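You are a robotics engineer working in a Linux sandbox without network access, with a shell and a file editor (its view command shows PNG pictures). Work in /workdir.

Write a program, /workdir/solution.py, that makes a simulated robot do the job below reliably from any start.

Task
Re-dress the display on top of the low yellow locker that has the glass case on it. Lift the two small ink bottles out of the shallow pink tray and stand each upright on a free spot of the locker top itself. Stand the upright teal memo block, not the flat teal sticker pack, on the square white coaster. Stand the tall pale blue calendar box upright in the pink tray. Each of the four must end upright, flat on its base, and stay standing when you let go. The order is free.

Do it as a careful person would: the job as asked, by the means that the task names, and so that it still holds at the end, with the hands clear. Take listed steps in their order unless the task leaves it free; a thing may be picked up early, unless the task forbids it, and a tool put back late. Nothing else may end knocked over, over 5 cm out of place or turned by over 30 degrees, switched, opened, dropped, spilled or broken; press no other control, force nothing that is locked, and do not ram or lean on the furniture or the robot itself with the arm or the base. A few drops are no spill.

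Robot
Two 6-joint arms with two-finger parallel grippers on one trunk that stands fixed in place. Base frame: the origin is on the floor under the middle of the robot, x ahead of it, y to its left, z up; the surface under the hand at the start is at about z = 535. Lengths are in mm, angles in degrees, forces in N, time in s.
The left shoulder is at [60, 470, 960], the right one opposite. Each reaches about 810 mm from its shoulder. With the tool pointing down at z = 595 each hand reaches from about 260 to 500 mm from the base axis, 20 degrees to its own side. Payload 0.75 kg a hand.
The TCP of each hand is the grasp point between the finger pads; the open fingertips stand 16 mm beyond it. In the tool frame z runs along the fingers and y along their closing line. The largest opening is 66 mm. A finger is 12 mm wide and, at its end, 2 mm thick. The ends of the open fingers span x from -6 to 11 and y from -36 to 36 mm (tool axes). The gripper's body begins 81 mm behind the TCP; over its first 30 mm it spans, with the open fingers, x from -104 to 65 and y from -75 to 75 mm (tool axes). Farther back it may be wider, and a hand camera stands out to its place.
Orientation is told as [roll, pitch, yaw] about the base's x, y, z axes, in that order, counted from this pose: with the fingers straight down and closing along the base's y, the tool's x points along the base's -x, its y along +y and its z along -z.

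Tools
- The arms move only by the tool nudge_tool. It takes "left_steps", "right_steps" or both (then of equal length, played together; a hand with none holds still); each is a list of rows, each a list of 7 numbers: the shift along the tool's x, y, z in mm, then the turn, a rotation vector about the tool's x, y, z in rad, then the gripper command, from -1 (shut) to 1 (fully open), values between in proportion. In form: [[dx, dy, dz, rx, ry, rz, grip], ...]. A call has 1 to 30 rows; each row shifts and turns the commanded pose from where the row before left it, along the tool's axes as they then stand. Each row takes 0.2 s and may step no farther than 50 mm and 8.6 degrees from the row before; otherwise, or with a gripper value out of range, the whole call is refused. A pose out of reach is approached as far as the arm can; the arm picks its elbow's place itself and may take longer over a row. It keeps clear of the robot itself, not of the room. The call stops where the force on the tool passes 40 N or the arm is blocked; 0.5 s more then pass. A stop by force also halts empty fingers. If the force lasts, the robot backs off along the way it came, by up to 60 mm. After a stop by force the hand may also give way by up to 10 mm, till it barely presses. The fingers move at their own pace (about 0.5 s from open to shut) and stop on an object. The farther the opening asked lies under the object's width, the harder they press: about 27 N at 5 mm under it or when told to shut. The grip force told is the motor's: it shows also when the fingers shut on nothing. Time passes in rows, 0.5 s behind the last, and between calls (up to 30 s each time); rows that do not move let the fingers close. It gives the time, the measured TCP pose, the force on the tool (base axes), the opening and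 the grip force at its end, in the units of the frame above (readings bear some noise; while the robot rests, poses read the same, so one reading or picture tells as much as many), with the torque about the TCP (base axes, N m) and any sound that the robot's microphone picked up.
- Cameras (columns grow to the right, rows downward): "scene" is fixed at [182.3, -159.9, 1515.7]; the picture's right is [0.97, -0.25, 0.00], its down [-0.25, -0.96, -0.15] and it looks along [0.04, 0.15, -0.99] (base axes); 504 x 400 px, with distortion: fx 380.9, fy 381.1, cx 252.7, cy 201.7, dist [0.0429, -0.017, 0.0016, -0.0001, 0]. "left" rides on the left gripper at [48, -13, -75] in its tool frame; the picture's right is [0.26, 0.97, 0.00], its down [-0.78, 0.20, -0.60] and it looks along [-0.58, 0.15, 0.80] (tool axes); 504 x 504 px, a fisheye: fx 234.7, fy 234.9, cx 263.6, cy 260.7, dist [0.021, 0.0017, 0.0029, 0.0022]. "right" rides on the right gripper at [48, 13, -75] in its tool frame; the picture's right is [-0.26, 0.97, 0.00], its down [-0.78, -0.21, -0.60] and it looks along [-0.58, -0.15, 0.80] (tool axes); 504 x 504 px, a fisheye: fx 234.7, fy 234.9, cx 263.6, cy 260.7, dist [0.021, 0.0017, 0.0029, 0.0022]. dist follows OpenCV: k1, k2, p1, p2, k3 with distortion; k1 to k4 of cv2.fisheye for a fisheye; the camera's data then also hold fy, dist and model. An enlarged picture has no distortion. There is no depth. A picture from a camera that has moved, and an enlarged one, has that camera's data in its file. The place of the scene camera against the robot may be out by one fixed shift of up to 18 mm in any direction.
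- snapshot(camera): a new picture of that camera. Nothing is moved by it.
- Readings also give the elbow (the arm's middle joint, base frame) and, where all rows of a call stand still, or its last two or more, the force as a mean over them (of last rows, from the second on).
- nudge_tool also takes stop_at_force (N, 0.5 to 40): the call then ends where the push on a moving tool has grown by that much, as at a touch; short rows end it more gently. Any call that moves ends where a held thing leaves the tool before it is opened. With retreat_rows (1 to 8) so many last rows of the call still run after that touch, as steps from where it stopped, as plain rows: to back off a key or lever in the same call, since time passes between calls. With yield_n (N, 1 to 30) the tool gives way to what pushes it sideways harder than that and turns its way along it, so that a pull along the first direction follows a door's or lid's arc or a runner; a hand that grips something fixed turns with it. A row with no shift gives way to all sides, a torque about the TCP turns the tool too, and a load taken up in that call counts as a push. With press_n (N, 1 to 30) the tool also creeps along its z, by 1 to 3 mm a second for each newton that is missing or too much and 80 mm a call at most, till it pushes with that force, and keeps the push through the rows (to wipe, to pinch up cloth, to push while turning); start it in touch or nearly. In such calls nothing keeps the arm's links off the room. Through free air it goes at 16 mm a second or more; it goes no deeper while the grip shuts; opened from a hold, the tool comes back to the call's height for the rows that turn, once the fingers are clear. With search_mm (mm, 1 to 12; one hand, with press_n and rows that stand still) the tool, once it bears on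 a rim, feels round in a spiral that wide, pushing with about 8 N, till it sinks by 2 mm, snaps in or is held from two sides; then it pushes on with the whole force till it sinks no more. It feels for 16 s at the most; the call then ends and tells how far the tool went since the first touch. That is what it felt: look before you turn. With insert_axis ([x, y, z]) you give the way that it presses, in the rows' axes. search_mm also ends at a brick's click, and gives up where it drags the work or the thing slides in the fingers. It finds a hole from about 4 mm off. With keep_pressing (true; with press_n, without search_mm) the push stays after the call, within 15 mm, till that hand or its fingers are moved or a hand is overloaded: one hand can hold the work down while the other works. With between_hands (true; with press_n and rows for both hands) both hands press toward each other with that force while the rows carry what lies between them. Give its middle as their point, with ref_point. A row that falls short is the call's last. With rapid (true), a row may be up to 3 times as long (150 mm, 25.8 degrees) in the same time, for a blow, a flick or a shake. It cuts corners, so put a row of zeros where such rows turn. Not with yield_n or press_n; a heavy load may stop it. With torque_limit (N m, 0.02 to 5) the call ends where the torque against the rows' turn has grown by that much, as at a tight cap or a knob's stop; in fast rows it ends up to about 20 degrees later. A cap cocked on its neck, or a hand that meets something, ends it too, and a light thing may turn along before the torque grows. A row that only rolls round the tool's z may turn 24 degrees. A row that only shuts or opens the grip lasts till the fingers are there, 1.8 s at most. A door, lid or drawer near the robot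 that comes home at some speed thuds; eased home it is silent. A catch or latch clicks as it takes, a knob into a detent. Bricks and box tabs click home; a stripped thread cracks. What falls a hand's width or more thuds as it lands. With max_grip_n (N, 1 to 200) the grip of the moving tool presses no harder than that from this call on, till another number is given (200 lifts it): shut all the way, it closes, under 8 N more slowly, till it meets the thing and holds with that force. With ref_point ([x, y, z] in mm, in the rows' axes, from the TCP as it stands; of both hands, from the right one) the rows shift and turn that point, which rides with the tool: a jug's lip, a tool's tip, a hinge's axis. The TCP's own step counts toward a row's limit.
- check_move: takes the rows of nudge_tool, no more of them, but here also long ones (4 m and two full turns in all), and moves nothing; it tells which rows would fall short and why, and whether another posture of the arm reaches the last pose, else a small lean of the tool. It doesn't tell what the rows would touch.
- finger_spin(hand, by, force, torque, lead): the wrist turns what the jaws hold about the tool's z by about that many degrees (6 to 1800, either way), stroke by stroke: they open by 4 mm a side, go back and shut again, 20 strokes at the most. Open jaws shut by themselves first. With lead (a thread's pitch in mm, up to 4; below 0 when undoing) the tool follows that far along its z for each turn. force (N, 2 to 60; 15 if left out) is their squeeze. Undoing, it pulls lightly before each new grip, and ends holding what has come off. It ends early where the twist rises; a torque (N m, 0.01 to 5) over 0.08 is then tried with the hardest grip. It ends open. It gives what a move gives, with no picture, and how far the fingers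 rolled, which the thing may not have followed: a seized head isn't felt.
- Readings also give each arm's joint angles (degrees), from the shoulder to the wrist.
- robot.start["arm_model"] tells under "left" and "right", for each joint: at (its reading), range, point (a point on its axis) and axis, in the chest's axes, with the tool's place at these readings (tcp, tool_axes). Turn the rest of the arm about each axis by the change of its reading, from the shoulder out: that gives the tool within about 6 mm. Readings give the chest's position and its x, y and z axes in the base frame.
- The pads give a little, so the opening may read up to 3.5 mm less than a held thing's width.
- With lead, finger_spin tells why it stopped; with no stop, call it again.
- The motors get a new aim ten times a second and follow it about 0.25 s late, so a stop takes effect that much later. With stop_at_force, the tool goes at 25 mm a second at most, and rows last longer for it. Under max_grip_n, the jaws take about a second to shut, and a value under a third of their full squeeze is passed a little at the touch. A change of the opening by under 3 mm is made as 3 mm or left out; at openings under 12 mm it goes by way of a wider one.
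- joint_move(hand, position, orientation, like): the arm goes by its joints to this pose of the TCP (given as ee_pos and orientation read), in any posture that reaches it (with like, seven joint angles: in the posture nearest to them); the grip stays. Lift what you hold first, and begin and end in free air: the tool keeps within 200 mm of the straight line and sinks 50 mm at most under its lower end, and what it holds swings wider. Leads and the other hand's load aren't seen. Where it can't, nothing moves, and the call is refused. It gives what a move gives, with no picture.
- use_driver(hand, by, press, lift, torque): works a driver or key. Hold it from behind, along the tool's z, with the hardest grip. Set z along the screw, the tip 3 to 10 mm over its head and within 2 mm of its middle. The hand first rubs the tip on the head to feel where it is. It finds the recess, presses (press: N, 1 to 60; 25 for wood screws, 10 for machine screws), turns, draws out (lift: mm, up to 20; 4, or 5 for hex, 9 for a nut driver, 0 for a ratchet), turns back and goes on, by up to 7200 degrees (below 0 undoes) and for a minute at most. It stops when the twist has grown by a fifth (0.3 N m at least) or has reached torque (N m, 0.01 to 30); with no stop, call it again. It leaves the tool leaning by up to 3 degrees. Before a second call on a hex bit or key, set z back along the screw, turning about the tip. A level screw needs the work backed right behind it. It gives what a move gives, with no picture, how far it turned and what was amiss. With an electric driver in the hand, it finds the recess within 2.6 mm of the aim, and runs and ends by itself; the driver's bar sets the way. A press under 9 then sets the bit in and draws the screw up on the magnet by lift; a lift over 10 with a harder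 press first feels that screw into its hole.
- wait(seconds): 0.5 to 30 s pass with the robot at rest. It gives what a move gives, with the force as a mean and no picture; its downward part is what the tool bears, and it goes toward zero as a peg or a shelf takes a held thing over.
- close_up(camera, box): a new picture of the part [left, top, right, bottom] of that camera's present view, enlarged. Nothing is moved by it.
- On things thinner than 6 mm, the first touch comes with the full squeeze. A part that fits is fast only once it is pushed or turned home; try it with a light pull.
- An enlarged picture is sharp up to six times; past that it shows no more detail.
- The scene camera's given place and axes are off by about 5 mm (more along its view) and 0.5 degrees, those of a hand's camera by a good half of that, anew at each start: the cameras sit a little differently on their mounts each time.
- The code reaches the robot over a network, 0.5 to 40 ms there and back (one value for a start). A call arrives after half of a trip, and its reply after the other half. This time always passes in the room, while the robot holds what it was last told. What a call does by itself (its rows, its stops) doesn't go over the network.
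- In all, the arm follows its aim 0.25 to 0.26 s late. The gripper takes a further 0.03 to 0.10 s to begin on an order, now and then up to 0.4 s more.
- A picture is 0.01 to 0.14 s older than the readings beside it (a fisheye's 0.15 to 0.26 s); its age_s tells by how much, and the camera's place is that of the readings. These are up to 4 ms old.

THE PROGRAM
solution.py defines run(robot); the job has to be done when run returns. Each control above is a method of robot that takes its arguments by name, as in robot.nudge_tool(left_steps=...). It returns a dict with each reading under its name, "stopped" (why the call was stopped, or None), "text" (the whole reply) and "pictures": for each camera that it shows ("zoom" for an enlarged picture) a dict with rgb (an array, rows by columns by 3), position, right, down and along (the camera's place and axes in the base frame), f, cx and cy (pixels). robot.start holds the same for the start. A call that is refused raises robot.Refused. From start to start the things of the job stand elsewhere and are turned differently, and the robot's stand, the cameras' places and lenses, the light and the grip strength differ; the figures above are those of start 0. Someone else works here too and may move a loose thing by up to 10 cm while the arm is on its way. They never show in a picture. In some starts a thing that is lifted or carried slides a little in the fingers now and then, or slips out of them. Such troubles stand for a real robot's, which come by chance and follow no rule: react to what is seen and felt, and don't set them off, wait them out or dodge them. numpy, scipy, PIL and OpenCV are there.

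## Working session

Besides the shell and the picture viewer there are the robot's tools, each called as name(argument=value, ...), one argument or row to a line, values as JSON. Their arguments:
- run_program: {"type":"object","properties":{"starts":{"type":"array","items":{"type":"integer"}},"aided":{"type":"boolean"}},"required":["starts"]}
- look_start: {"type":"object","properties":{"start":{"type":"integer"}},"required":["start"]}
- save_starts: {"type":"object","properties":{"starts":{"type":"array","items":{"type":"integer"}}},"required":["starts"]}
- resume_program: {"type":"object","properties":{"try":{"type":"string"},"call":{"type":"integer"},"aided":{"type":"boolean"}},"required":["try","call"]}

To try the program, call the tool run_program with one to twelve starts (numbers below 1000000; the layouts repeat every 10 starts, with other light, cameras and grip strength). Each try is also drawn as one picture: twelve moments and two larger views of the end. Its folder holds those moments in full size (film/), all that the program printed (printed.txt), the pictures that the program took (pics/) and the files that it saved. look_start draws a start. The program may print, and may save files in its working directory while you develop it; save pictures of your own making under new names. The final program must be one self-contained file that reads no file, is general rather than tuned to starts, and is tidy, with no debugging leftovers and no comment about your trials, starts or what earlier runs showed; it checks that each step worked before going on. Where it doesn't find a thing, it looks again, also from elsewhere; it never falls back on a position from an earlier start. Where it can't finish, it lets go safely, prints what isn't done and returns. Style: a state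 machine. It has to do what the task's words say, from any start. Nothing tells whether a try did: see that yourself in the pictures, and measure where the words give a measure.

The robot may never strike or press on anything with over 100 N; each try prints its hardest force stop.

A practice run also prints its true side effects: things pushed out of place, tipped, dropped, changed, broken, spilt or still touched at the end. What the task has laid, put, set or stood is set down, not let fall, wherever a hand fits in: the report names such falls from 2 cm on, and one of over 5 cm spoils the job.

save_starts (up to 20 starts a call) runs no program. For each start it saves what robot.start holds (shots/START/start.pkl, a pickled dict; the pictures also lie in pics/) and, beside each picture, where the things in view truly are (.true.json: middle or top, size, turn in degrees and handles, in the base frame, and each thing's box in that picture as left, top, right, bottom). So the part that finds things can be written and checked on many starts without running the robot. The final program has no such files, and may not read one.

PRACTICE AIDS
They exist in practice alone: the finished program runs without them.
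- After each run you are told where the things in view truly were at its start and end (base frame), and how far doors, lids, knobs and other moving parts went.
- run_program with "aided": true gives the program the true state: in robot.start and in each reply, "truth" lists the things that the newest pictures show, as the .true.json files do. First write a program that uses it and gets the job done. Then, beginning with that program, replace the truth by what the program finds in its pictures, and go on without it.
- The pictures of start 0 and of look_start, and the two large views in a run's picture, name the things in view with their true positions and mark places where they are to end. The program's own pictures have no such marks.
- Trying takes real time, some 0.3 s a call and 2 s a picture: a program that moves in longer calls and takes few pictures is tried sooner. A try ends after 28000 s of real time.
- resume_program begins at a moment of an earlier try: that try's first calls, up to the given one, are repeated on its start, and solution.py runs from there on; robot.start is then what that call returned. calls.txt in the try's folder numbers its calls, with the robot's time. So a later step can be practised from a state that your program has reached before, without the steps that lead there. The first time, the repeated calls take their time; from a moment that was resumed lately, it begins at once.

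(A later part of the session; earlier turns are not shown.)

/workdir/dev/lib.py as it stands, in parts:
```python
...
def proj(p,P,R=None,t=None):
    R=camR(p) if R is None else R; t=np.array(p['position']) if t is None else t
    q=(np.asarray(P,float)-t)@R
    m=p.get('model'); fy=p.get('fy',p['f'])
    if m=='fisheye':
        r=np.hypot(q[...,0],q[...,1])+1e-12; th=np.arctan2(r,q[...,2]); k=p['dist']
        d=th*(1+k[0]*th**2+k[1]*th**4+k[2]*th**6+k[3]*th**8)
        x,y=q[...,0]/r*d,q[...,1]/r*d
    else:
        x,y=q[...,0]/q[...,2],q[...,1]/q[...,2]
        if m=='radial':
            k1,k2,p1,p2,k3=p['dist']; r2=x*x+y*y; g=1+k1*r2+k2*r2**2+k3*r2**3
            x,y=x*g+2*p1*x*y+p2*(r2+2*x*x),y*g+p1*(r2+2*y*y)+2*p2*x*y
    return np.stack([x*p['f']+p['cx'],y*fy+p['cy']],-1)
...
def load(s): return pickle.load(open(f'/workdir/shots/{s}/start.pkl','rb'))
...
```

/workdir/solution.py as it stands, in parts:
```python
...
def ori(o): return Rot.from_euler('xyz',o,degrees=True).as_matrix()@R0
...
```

View /workdir/view/o.png

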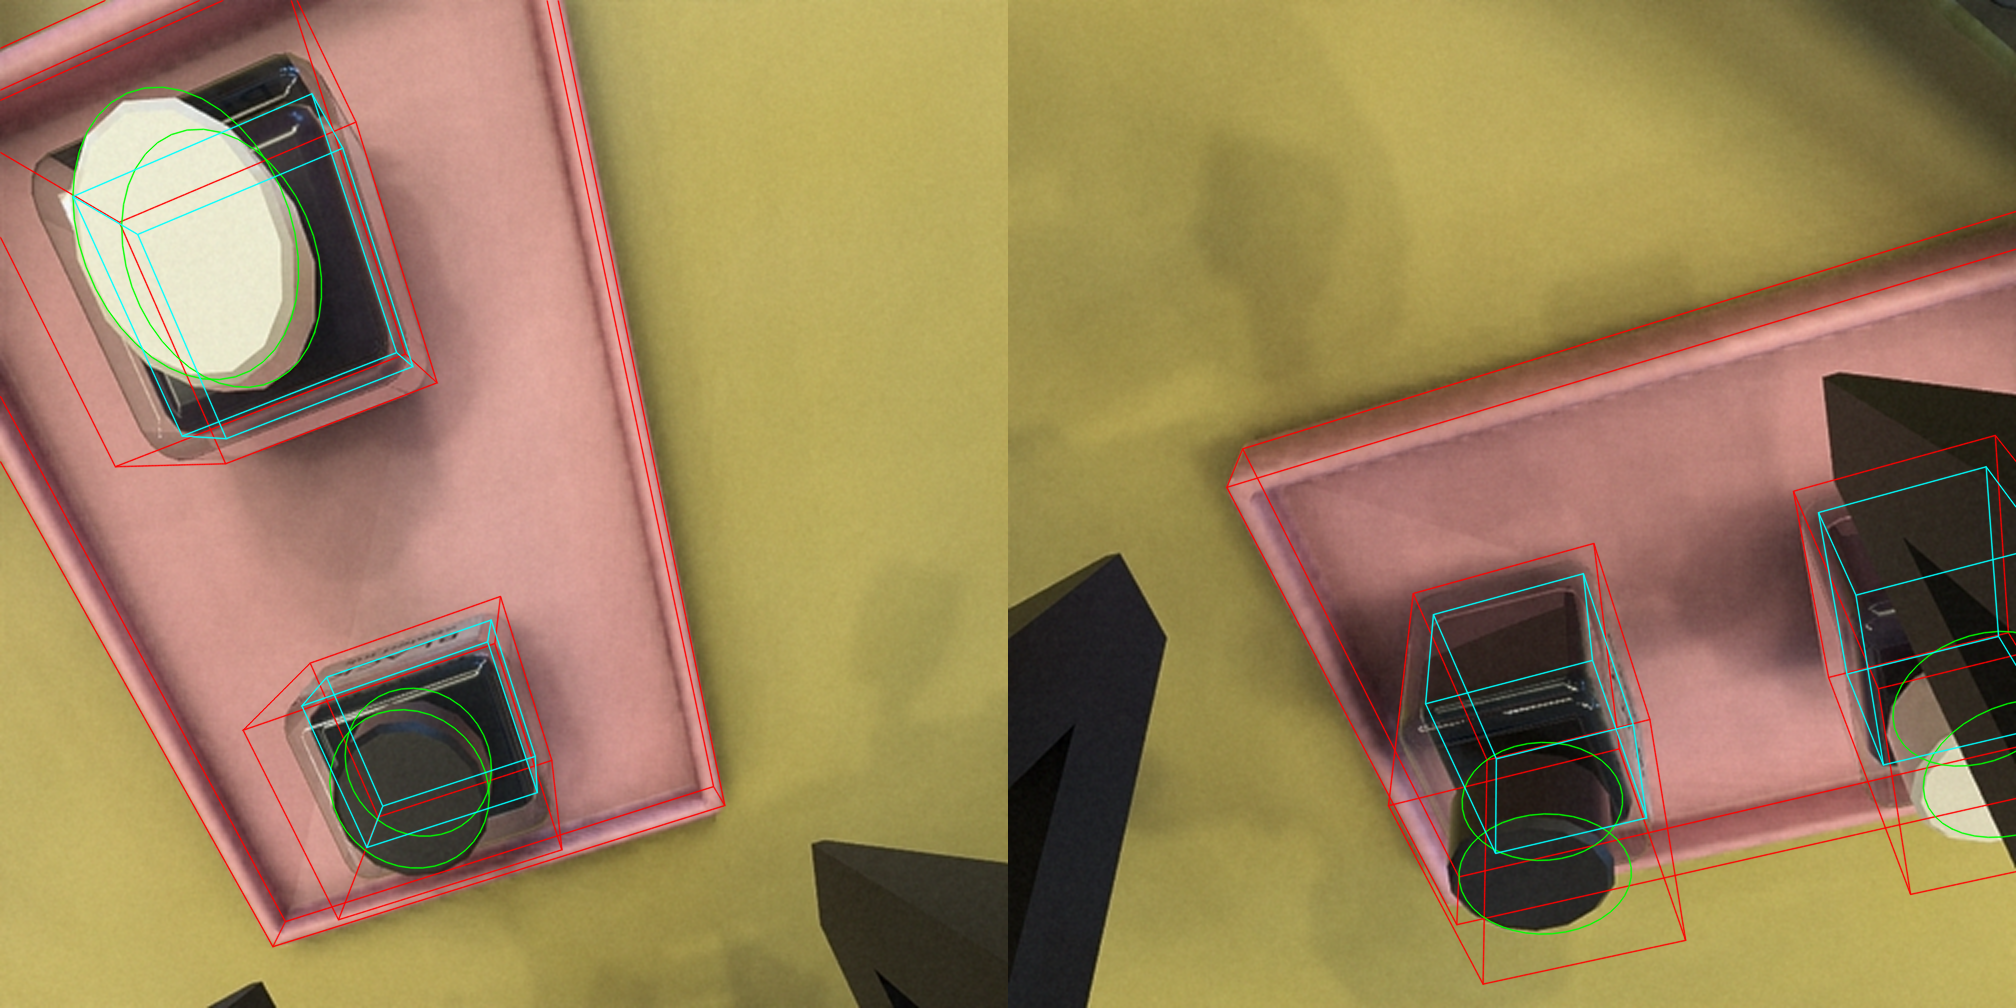

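```bash
cd /workdir; mkdir -p src; cat > src/a_geometry.py <<'E'
"""Re-dress the display on the yellow locker.

The arms read their own pose only roughly, so every picture is matched against
the outlines of the known things: one filter keeps the poses of the things and
the errors of the cameras. A state machine then moves one thing at a time and
looks again after every step. Lengths are in mm, angles in rad.
"""
import itertools

import cv2
import numpy as np
from scipy.spatial import ConvexHull
from scipy.spatial.transform import Rotation

TOP = 535.0  # height of the locker top
DEG = np.pi / 180
TOOL_DOWN = np.diag([-1.0, 1.0, -1.0, 1.0])
HANDS = ("left", "right")


# ------------------------------------------------------------------ geometry

def frame(shift=(0, 0, 0), turn=(0, 0, 0)):
    """Poses (..., 4, 4) from shifts and rotation vectors."""
    shift, turn = np.broadcast_arrays(np.asarray(shift, float), np.asarray(turn, float))
    pose = np.zeros(shift.shape[:-1] + (4, 4))
    rotation = Rotation.from_rotvec(turn.reshape(-1, 3).copy()).as_matrix()
    pose[..., :3, :3] = rotation.reshape(shift.shape + (3,))
    pose[..., :3, 3] = shift
    pose[..., 3, 3] = 1
    return pose


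def vec(x, y, z):
    return np.stack(np.broadcast_arrays(x, y, z), -1).astype(float)


def flat(x, y, z, yaw):
    """Level poses."""
    return frame(vec(x, y, z), vec(0, 0, yaw))


def grid(*axes):
    """All combinations of the given values, one flat array for each."""
    return [a.ravel() for a in np.meshgrid(*axes, indexing="ij")]


def unit(v):
    return v / (np.linalg.norm(v, axis=-1, keepdims=True) + 1e-12)


def ramp(x, zero, one):
    return np.clip((x - zero) / (one - zero), 0, 1)


def turned(pose, vectors):
    return vectors @ np.swapaxes(pose[..., :3, :3], -1, -2)


def placed(pose, points):
    return turned(pose, points) + pose[..., None, :3, 3]


def inverse(pose):
    back = np.zeros_like(pose)
    back[..., :3, :3] = np.swapaxes(pose[..., :3, :3], -1, -2)
    back[..., :3, 3] = -(back[..., :3, :3] @ pose[..., :3, 3:])[..., 0]
    back[..., 3, 3] = 1
    return back


def nudged(pose, step):
    """The pose shifted by step[:3] and turned about its own origin by step[3:] (base axes)."""
    step = np.asarray(step, float)
    new = frame(turn=step[..., 3:]) @ pose
    new[..., :3, 3] = pose[..., :3, 3] + step[..., :3]
    return new


def difference(start, end):
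    """The step that nudged() needs to get from start to end."""
    rotation = end[..., :3, :3] @ np.swapaxes(start[..., :3, :3], -1, -2)
    turn = Rotation.from_matrix(rotation.reshape(-1, 3, 3)).as_rotvec().reshape(rotation.shape[:-1])
    return np.concatenate([end[..., :3, 3] - start[..., :3, 3], turn], -1)


def raised(pose, height):
    return frame(vec(0, 0, height)) @ pose


def block(x, y, z):
    """Corners of a box; each argument is a (low, high) pair or a centred size."""
    spans = [(-s / 2, s / 2) if np.isscalar(s) else s for s in (x, y, z)]
    return np.array(list(itertools.product(*spans)), float)


def drum(radius, low, high):
    angle, z = grid(np.arange(12) * 30 * DEG, [low, high])
    return vec(radius * np.cos(angle), radius * np.sin(angle), z)


class Solid:
    """A convex piece. One with a colour shows in pictures; one without is clear glass or robot."""

    def __init__(self, corners, colour=None, pitch=11.0, keep=None):
        hull = ConvexHull(corners)
        self.corners, self.colour = corners, colour
        self.centre = corners.mean(0)
        self.radius = np.linalg.norm(corners - self.centre, axis=1).max()
        self.planes = np.unique(hull.equations.round(5) + 0.0, axis=0)
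        points, tangents, faces = [], [], []
        for i, others in enumerate(hull.neighbors):
            for j in others[others > i]:
                normals = hull.equations[[i, j], :3]
                a, b = corners[np.intersect1d(hull.simplices[i], hull.simplices[j])]
                if normals[0] @ normals[1] > 0.9999 or (keep and not keep(a, b)):
                    continue
                count = max(1, round(np.linalg.norm(b - a) / pitch))
                points += [a + (b - a) * (k + 0.5) / count for k in range(count)]
                tangents += [unit(b - a)] * count
                faces += [normals] * count
        self.points, self.tangents, self.faces = map(np.array, (points, tangents, faces))
        self.skin = np.vstack([corners, self.points])

    def outline(self, pose, eye):
        """Edge points, their outward directions as seen from eye, and which lie on the silhouette."""
        points = placed(pose, self.points)
        sight = points - eye
        first, second = (turned(pose, self.faces[:, k]) for k in (0, 1))
        rim = ((first * sight).sum(-1) < 0) != ((second * sight).sum(-1) < 0)
        outward = unit(np.cross(turned(pose, self.tangents), sight))
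        outward *= np.sign((outward * (first + second)).sum(-1, keepdims=True))
        return points, outward, rim

    def distance(self, pose, points):
        """Distance of points from the piece, negative inside (a lower bound off its edges)."""
        local = placed(inverse(pose), points)
        return (local @ self.planes[:, :3].T + self.planes[:, 3]).max(-1)

    def hides(self, pose, eye, points, grow=0.0):
        """Which points cannot be seen from eye for this piece."""
        back = inverse(pose)
        start, end = (placed(back, p) @ self.planes[:, :3].T + self.planes[:, 3] - grow
                      for p in (eye[None], points))
        share = start / (start - end + 1e-12)
        enter = np.where(start > 0, np.where(end < 0, share, 2), 0).max(-1)
        leave = np.where((start <= 0) & (end > 0), share, 1).min(-1)
        return enter < leave

E
cat > src/b_things.py <<'E'

# -------------------------------------------------------------------- things

class Thing:
    """A known shape (origin in the middle of its base) and where it is believed to be."""

    def __init__(self, name, solids, size=None, period=180):
        self.name, self.solids, self.size = name, solids, size
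        self.period = period * DEG  # it looks the same after this turn
        self.shown = [s for s in solids if s.colour]
        self.skin = np.vstack([s.skin for s in solids])
        self.pose = None
        self.known = False  # found, and not missed since
        self.sighting = 0.0  # share of its outline that the last picture confirmed

    @property
    def middle(self):
        return placed(self.pose, self.solids[0].centre[None])[0]

    @property
    def upright(self):
        return self.pose[2, 2] > np.cos(10 * DEG)

    def rests(self):
        """The ways in which it can lie on a level surface, the upright one first."""
        if self.size is None:
            return [np.eye(4)]
        ways = [frame(turn=turn) @ frame(-vec(0, 0, self.size[2] / 2))
                for turn in ((90 * DEG, 0, 0), (0, 90 * DEG, 0))]
        return [np.eye(4)] + [raised(way, -placed(way, self.skin)[:, 2].min()) for way in ways]


def carton(name, size, colour, movable=False, period=180):
    solid = Solid(block(size[0], size[1], (0, size[2])), colour)
    return Thing(name, [solid], size if movable else None, period)


def bottle(name, cap_colour):
    solids = [Solid(block(42, 34, (0, 38))), Solid(block(36, 28, (3, 35)), "ink", 7),
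              Solid(drum(13, 40, 56), cap_colour, 7)]
    return Thing(name, solids, (42, 34, 56))


def bookmark_glass(name, height, lean, middle, colour):
    strips = placed(frame(middle, (0, lean * DEG, 0)), block(7, 36, 200))
    return Thing(name, [Solid(drum(34, 0, height)), Solid(strips, colour, 14)], period=360)


LOCKER_DEPTH = 360.0


def make_things():
    def long_top_edge(a, b):
        return a[2] == b[2] == 0 and a[0] == b[0]

    locker = Solid(block(LOCKER_DEPTH, 1100, (-400, 0)), "yellow", 20, long_top_edge)
    return [
        Thing("locker", [locker]),
        carton("tray", (139.4, 109.4, 13.4), "pink"),
        carton("coaster", (95, 95, 4), "white", period=90),
        carton("memo block", (85, 30, 100), "teal", True),
        carton("calendar box", (120, 45, 110), "pale blue", True),
        bottle("white-capped bottle", "white"),
        bottle("black-capped bottle", "ink"),
        carton("teal sticker pack", (55, 75, 8), "mint"),
        carton("pink sticker pack", (55, 75, 8), "salmon"),
        bookmark_glass("tall glass", 130, 15, (13, 0, 105), "cream"),
        bookmark_glass("low glass", 75, 28, (31, 0, 98), "pale blue"),
    ]

E
cat > src/c_view.py <<'E'

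# ------------------------------------------------------------------ pictures

class View:
    """One picture with its lens. Colours are told relative to the locker's yellow."""

    def __init__(self, picture):
        self.lens = picture
        self.f = picture["f"]
        self.given = np.eye(4)
        axes = np.array([picture[k] for k in ("right", "down", "along")], float).T
        self.given[:3, :3] = Rotation.from_matrix(axes).as_matrix()
        self.given[:3, 3] = picture["position"]
        self.pose = self.given
        self.screens = []  # (solid, pose, grow) of the robot's parts
        self.rgb = picture["rgb"].astype(np.float32)
        self.colours = self.classify()
        self.inside = np.zeros(self.rgb.shape[:2], np.float32)
        self.inside[3:-3, 3:-3] = 1
        if picture.get("model") == "fisheye":
            row, column = np.indices(self.inside.shape)
            self.inside *= np.hypot(column - picture["cx"], row - picture["cy"]) < 1.11 * self.f

    def classify(self):
        """For each colour, how well each pixel fits it (0 to 1)."""
        log = np.log(cv2.GaussianBlur(self.rgb, (0, 0), 0.7) + 6)
        light, red, blue = log[..., 1], log[..., 0] - log[..., 1], log[..., 2] - log[..., 1]
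        top = (blue < -0.35) & (np.abs(red - 0.07) < 0.2) & (light > np.log(50))
        if top.sum() > 500:
            top &= light >= np.percentile(light[top], 40)
            typical = [np.median(c[top]) for c in (light, red, blue)]
        else:
            typical = np.log(150), 0.1, -0.56
        light, red, blue = (c - np.float32(t) for c, t in zip((light, red, blue), typical))
        blue = blue * np.float32(-0.56 / typical[2])

        def band(x, a, b, c, d):
            return np.minimum(ramp(x, a, b), ramp(x, d, c))

        lit = ramp(light, -1.6, -1.3)
        pale = ramp(blue, 0.22, 0.36) * ramp(light, -1.0, -0.7)
        yellow = ramp(blue, 0.28, 0.16) * band(red, -0.28, -0.18, 0.1, 0.18) * lit
        pink = ramp(red, 0.07, 0.16) * ramp(blue, 0.16, 0.3) * ramp(light + red, -1.4, -1.1)
        return {
            "yellow": yellow,
            "pink": pink,
            "teal": ramp(red, -0.25, -0.36) * band(blue, 0.08, 0.2, 0.62, 0.75) * lit,
            "white": pale * band(red, -0.26, -0.19, 0.0, 0.07),
            "cream": pale * band(red, -0.16, -0.11, 0.07, 0.14),
            "pale blue": pale * band(red, -0.42, -0.32, -0.07, 0.0) * ramp(blue, 0.3, 0.48),
            "mint": pale * band(red, -0.4, -0.33, -0.17, -0.1) * ramp(blue, 0.66, 0.58),
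            "salmon": pale * band(red, 0.0, 0.06, 0.18, 0.25),
            "ink": ramp(light + red, -0.65, -1.05) * (1 - yellow) * (1 - pink),
            "shelf blue": ramp(blue, 0.95, 1.1) * ramp(red, -0.35, -0.5) * lit,
        }

    @property
    def eye(self):
        return self.pose[:3, 3]

    def project(self, points):
        lens = self.lens
        x, y, z = np.moveaxis(((points - self.eye) @ self.pose[:3, :3]).astype(np.float32), -1, 0)
        k = [float(v) for v in lens.get("dist", [0] * 5)]
        if lens.get("model") == "fisheye":
            radius = np.hypot(x, y) + 1e-6
            angle = np.arctan2(radius, z)
            r2 = angle * angle
            scale = angle * (1 + r2 * (k[0] + r2 * (k[1] + r2 * (k[2] + r2 * k[3])))) / radius
            x, y = x * scale, y * scale
        else:
            x, y = (np.clip(c / np.maximum(z, 1), -2, 2) for c in (x, y))
            r2 = x * x + y * y
            scale = 1 + r2 * (k[0] + r2 * (k[1] + r2 * k[4]))
            x, y = (x * scale + 2 * k[2] * x * y + k[3] * (r2 + 2 * x * x),
                    y * scale + 2 * k[3] * x * y + k[2] * (r2 + 2 * y * y))
        return x * self.f + lens["cx"], y * lens.get("fy", self.f) + lens["cy"]

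    def sample(self, image, points):
        """The image's values where these points appear."""
        shape = points.shape[:-1]
        count = int(np.prod(shape))
        maps = [np.resize(c.astype(np.float32), (count // 1024 + 1, 1024))
                for c in self.project(points)]
        values = cv2.remap(image, *maps, cv2.INTER_LINEAR)
        return values.reshape((-1,) + image.shape[2:])[:count].reshape(shape + image.shape[2:])

    def sees(self, points, screens=()):
        """Which points are in the picture and neither behind the robot nor behind the screens."""
        seen = self.sample(self.inside, points) > 0.99
        for solid, pose, grow in [*self.screens, *screens]:
            seen[seen] = ~solid.hides(pose, self.eye, points[seen], grow)
        return seen

    def pixel(self, points):
        """The size of a pixel at these points."""
        return np.linalg.norm(points - self.eye, axis=-1, keepdims=True) / self.f

    def edges(self, colour, points, outward, reach):
        """How many pixels outward of each point this colour ends, and where an end was found."""
        step = outward * self.pixel(points)
        offsets = np.arange(-reach - 3, reach + 3.1, 0.5)
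        lines = points[:, None] + step[:, None] * offsets[:, None]
        fit = self.sample(self.colours[colour], lines)
        mean = (fit[:, :-4] + fit[:, 1:-3] + fit[:, 2:-2] + fit[:, 3:-1] + fit[:, 4:]) / 5
        drop = mean[:, :-8] - mean[:, 8:] + 0.2 * (fit[:, 5:-7] - fit[:, 7:-5])
        best = np.argmax(drop * (1 - 0.4 * np.abs(offsets[6:-6]) / reach), 1)
        found = drop[np.arange(len(points)), best] > 0.45
        where = offsets[6:-6][best]
        for _ in range(2):  # the share of the inner colour, blind to shade on the background
            across = where[:, None] + np.arange(-3, 3.1, 0.5)
            rgb = self.sample(self.rgb, points[:, None] + step[:, None] * across[..., None])
            outer = rgb[:, -2:].mean(1)
            contrast = rgb[:, :3].mean(1) - outer
            probe = contrast - 0.8 * unit(outer) * (contrast * unit(outer)).sum(1, keepdims=True)
            share = ((rgb[:, 2:-2] - outer[:, None]) * probe[:, None]).sum(2)
            share /= (contrast * probe).sum(1, keepdims=True) + 1e-6
            where = where - 2.25 + 0.5 * np.clip(share, 0, 1).sum(1)
        found &= np.linalg.norm(contrast, axis=1) > 12
        found &= self.sample(self.inside, points + step * (where[:, None] + 2)) > 0.99
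        return where, found

    def likeness(self, thing, poses, width, colours=None):
        """For many poses: how well the thing's colours fill its outline and end there."""
        total = count = 0
        for solid in thing.shown:
            image = (colours or self.colours)[solid.colour]
            points, outward, rim = solid.outline(poses, self.eye)
            margin = outward * np.maximum(width, 1.5 * self.pixel(points))
            inner, outer = np.zeros((2,) + rim.shape)
            inner[rim] = self.sample(image, (points - margin)[rim])
            outer[rim] = self.sample(image, (points + margin)[rim])
            total = total + (inner * (1 - 0.8 * outer)).sum(-1)
            count = count + rim.sum(-1)
        return total / np.maximum(count, 1)

E
cat > dev/t_like.py <<'E'
import sys; sys.path.insert(0,'dev')
from lib import *
exec(open('src/a_geometry.py').read()+open('src/b_things.py').read()+open('src/c_view.py').read())
COL={'yellow':(0,140,140),'pink':(180,100,255),'teal':(120,200,0),'white':(255,255,255),'cream':(0,128,255),'pale blue':(255,160,80),'mint':(0,255,0),'salmon':(0,0,255),'ink':(90,0,90),'shelf blue':(255,0,0)}
rows=[]
for s,c in ((42,'scene'),(46,'scene'),(8,'left'),(7,'right')):
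    p=load(s)['pictures'][c]; v=View(p); row=[p['rgb'][:400,:,::-1]]
    for ks in (('yellow','pink','teal','white','shelf blue'),('pale blue','salmon','ink'),('cream','mint')):
        row.append(np.clip(sum(v.colours[k][:400,:,None]*np.array(COL[k]) for k in ks),0,255).astype(np.uint8))
    rows.append(np.hstack(row))
cv2.imwrite('view/o.png',np.vstack(rows))
E
python3 dev/t_like.py
```

```text
(no output)
```

View /workdir/view/o.png

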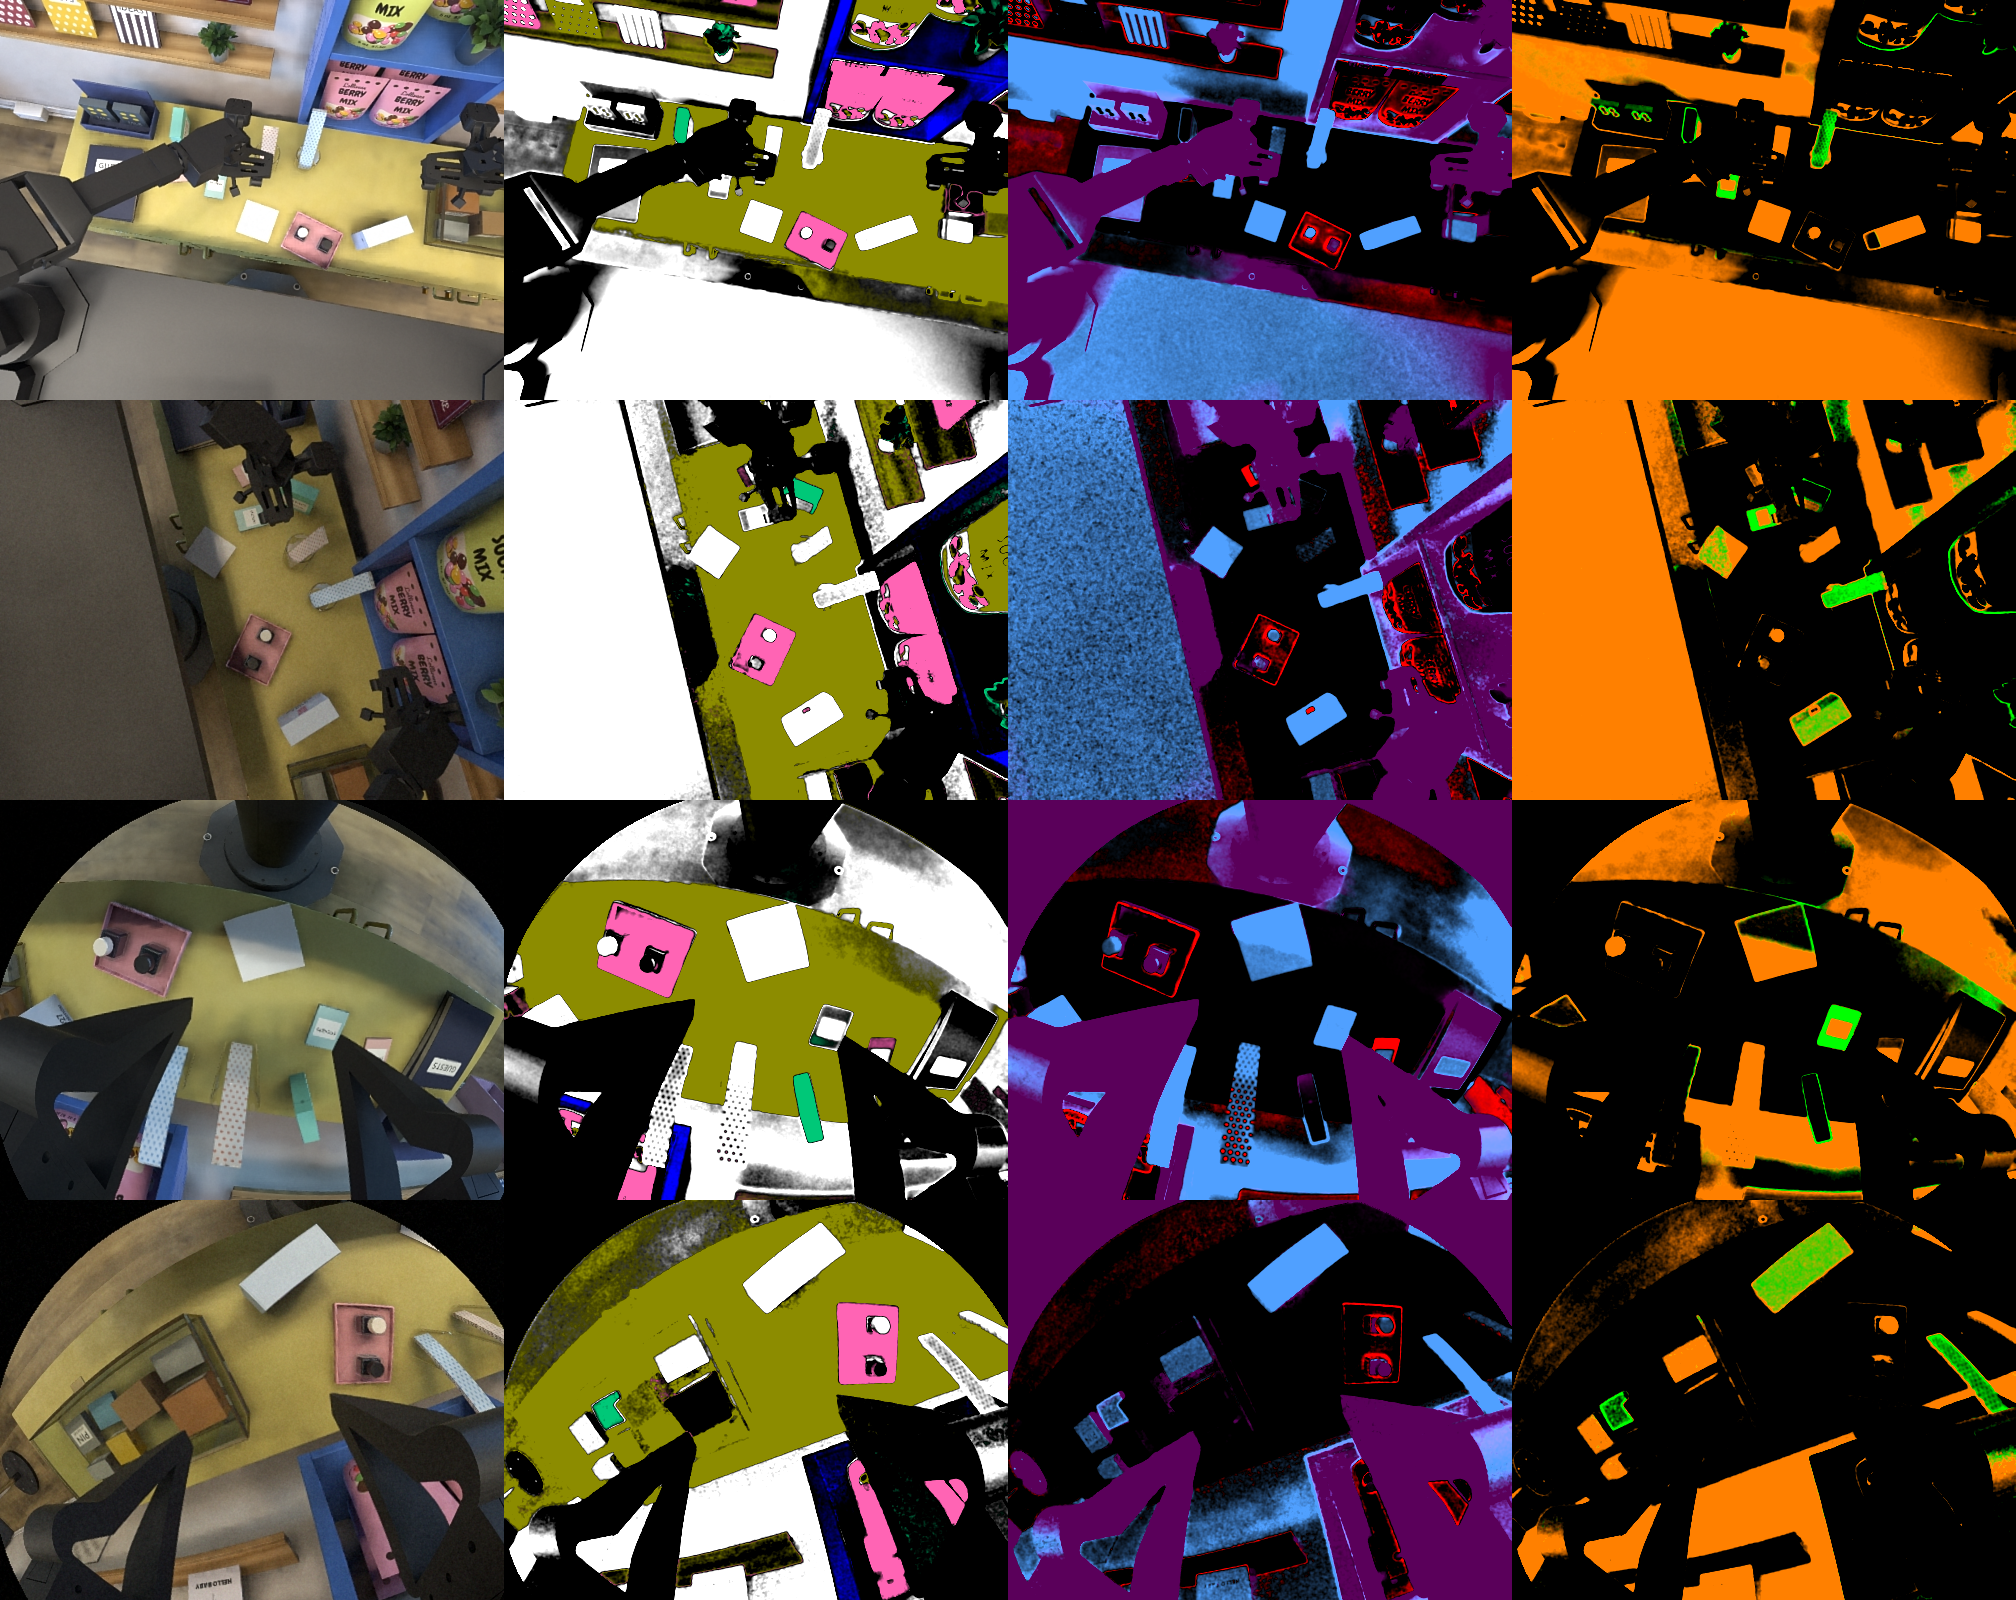

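```bash
cd /workdir; cat > dev/v.py <<'E'
import sys; sys.path.insert(0,'dev')
from lib import *; from kin import ori
exec(open('src/a_geometry.py').read()+open('src/b_things.py').read()+open('src/c_view.py').read())
def finger(side):
    prof=[(16,-6,6,2.5),(-40,-12,30,15),(-58,-15,33,17),(-85,-15,22,20)]
    return Solid(np.array([(x,side*y,z) for z,x0,x1,t in prof for x in(x0,x1) for y in(0,t)],float),pitch=3)
def draw(im,v,s,T,k,col=(0,0,255)):
    P,o,rim=s.outline(T,v.eye); u,w=v.project(P)
    for a,b,r in zip(u,w,rim):
        if r: cv2.circle(im,(int((a+.5)*k),int((b+.5)*k)),1,col,-1)
def tool(r,h):
    T=np.eye(4);T[:3,:3]=ori(r[h+'_orientation']);T[:3,3]=r[h+'_ee_pos'];return T
D=pickle.load(open('runs/005_start8/log.pkl','rb')); P=[e for e in D['log'] if 'pic' in e]
ims=[]
for i in (13,21,36):
    e=P[i];h=e['h'];v=View(e['pic']);k=1.33
    im=cv2.resize(((e['pic']['rgb'][:,:,::-1]/255)**.6*255).astype(np.uint8),(670,670))
    for sd in(-1,1): draw(im,v,finger(sd),tool(e['r'],h)@frame((0,sd*e['r'][h+'_gripper_width']/2,0)),k)
    ims.append(im)
D=pickle.load(open('runs/006_start1/log.pkl','rb')); L=[e for e in D['log'] if 'pic' in e or 'zoom' in e]
BODY=[block((-24,28),150,(-112,-81)),block((-35,35),70,(-215,-100)),block((-104,-30),46,(-135,-81)),block((38,65),(-28,0),(-92,-62))]
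for i,j in((0,0),(2,2),(2,3)):
    e=L[i];p=L[j].get('pic') or L[j]['zoom'];v=View(p)
    T=tool(e['r'],'right'); v.pose=nudged(T,np.r_[-3,9,2,np.radians([2.5,-1.8,-1.6])])@inverse(T)@v.given
    T=nudged(tool(e['r'],'left'),np.r_[-1,-6,-1,np.radians([0.5,-3.6,-8.3])])
    if j<3: x0,y0,sz=210,280,200
    else: x0,y0,sz=0,0,504
    k=670/sz; im=cv2.resize(((p['rgb'][:,:,::-1]/255)**.5*255).astype(np.uint8),None,fx=k,fy=k,interpolation=cv2.INTER_CUBIC)
    for sd in(-1,1): draw(im,v,finger(sd),T@frame((0,sd*33,0)),k)
    for b in BODY: draw(im,v,Solid(b,pitch=3),T,k,(0,255,0))
    ims.append(im[int(y0*k):int(y0*k)+670,int(x0*k):int(x0*k)+670])
cv2.imwrite('view/o.png',np.vstack([np.hstack(ims[:3]),np.hstack(ims[3:])]))
E
python3 dev/v.py
```

```text
(no output)
```

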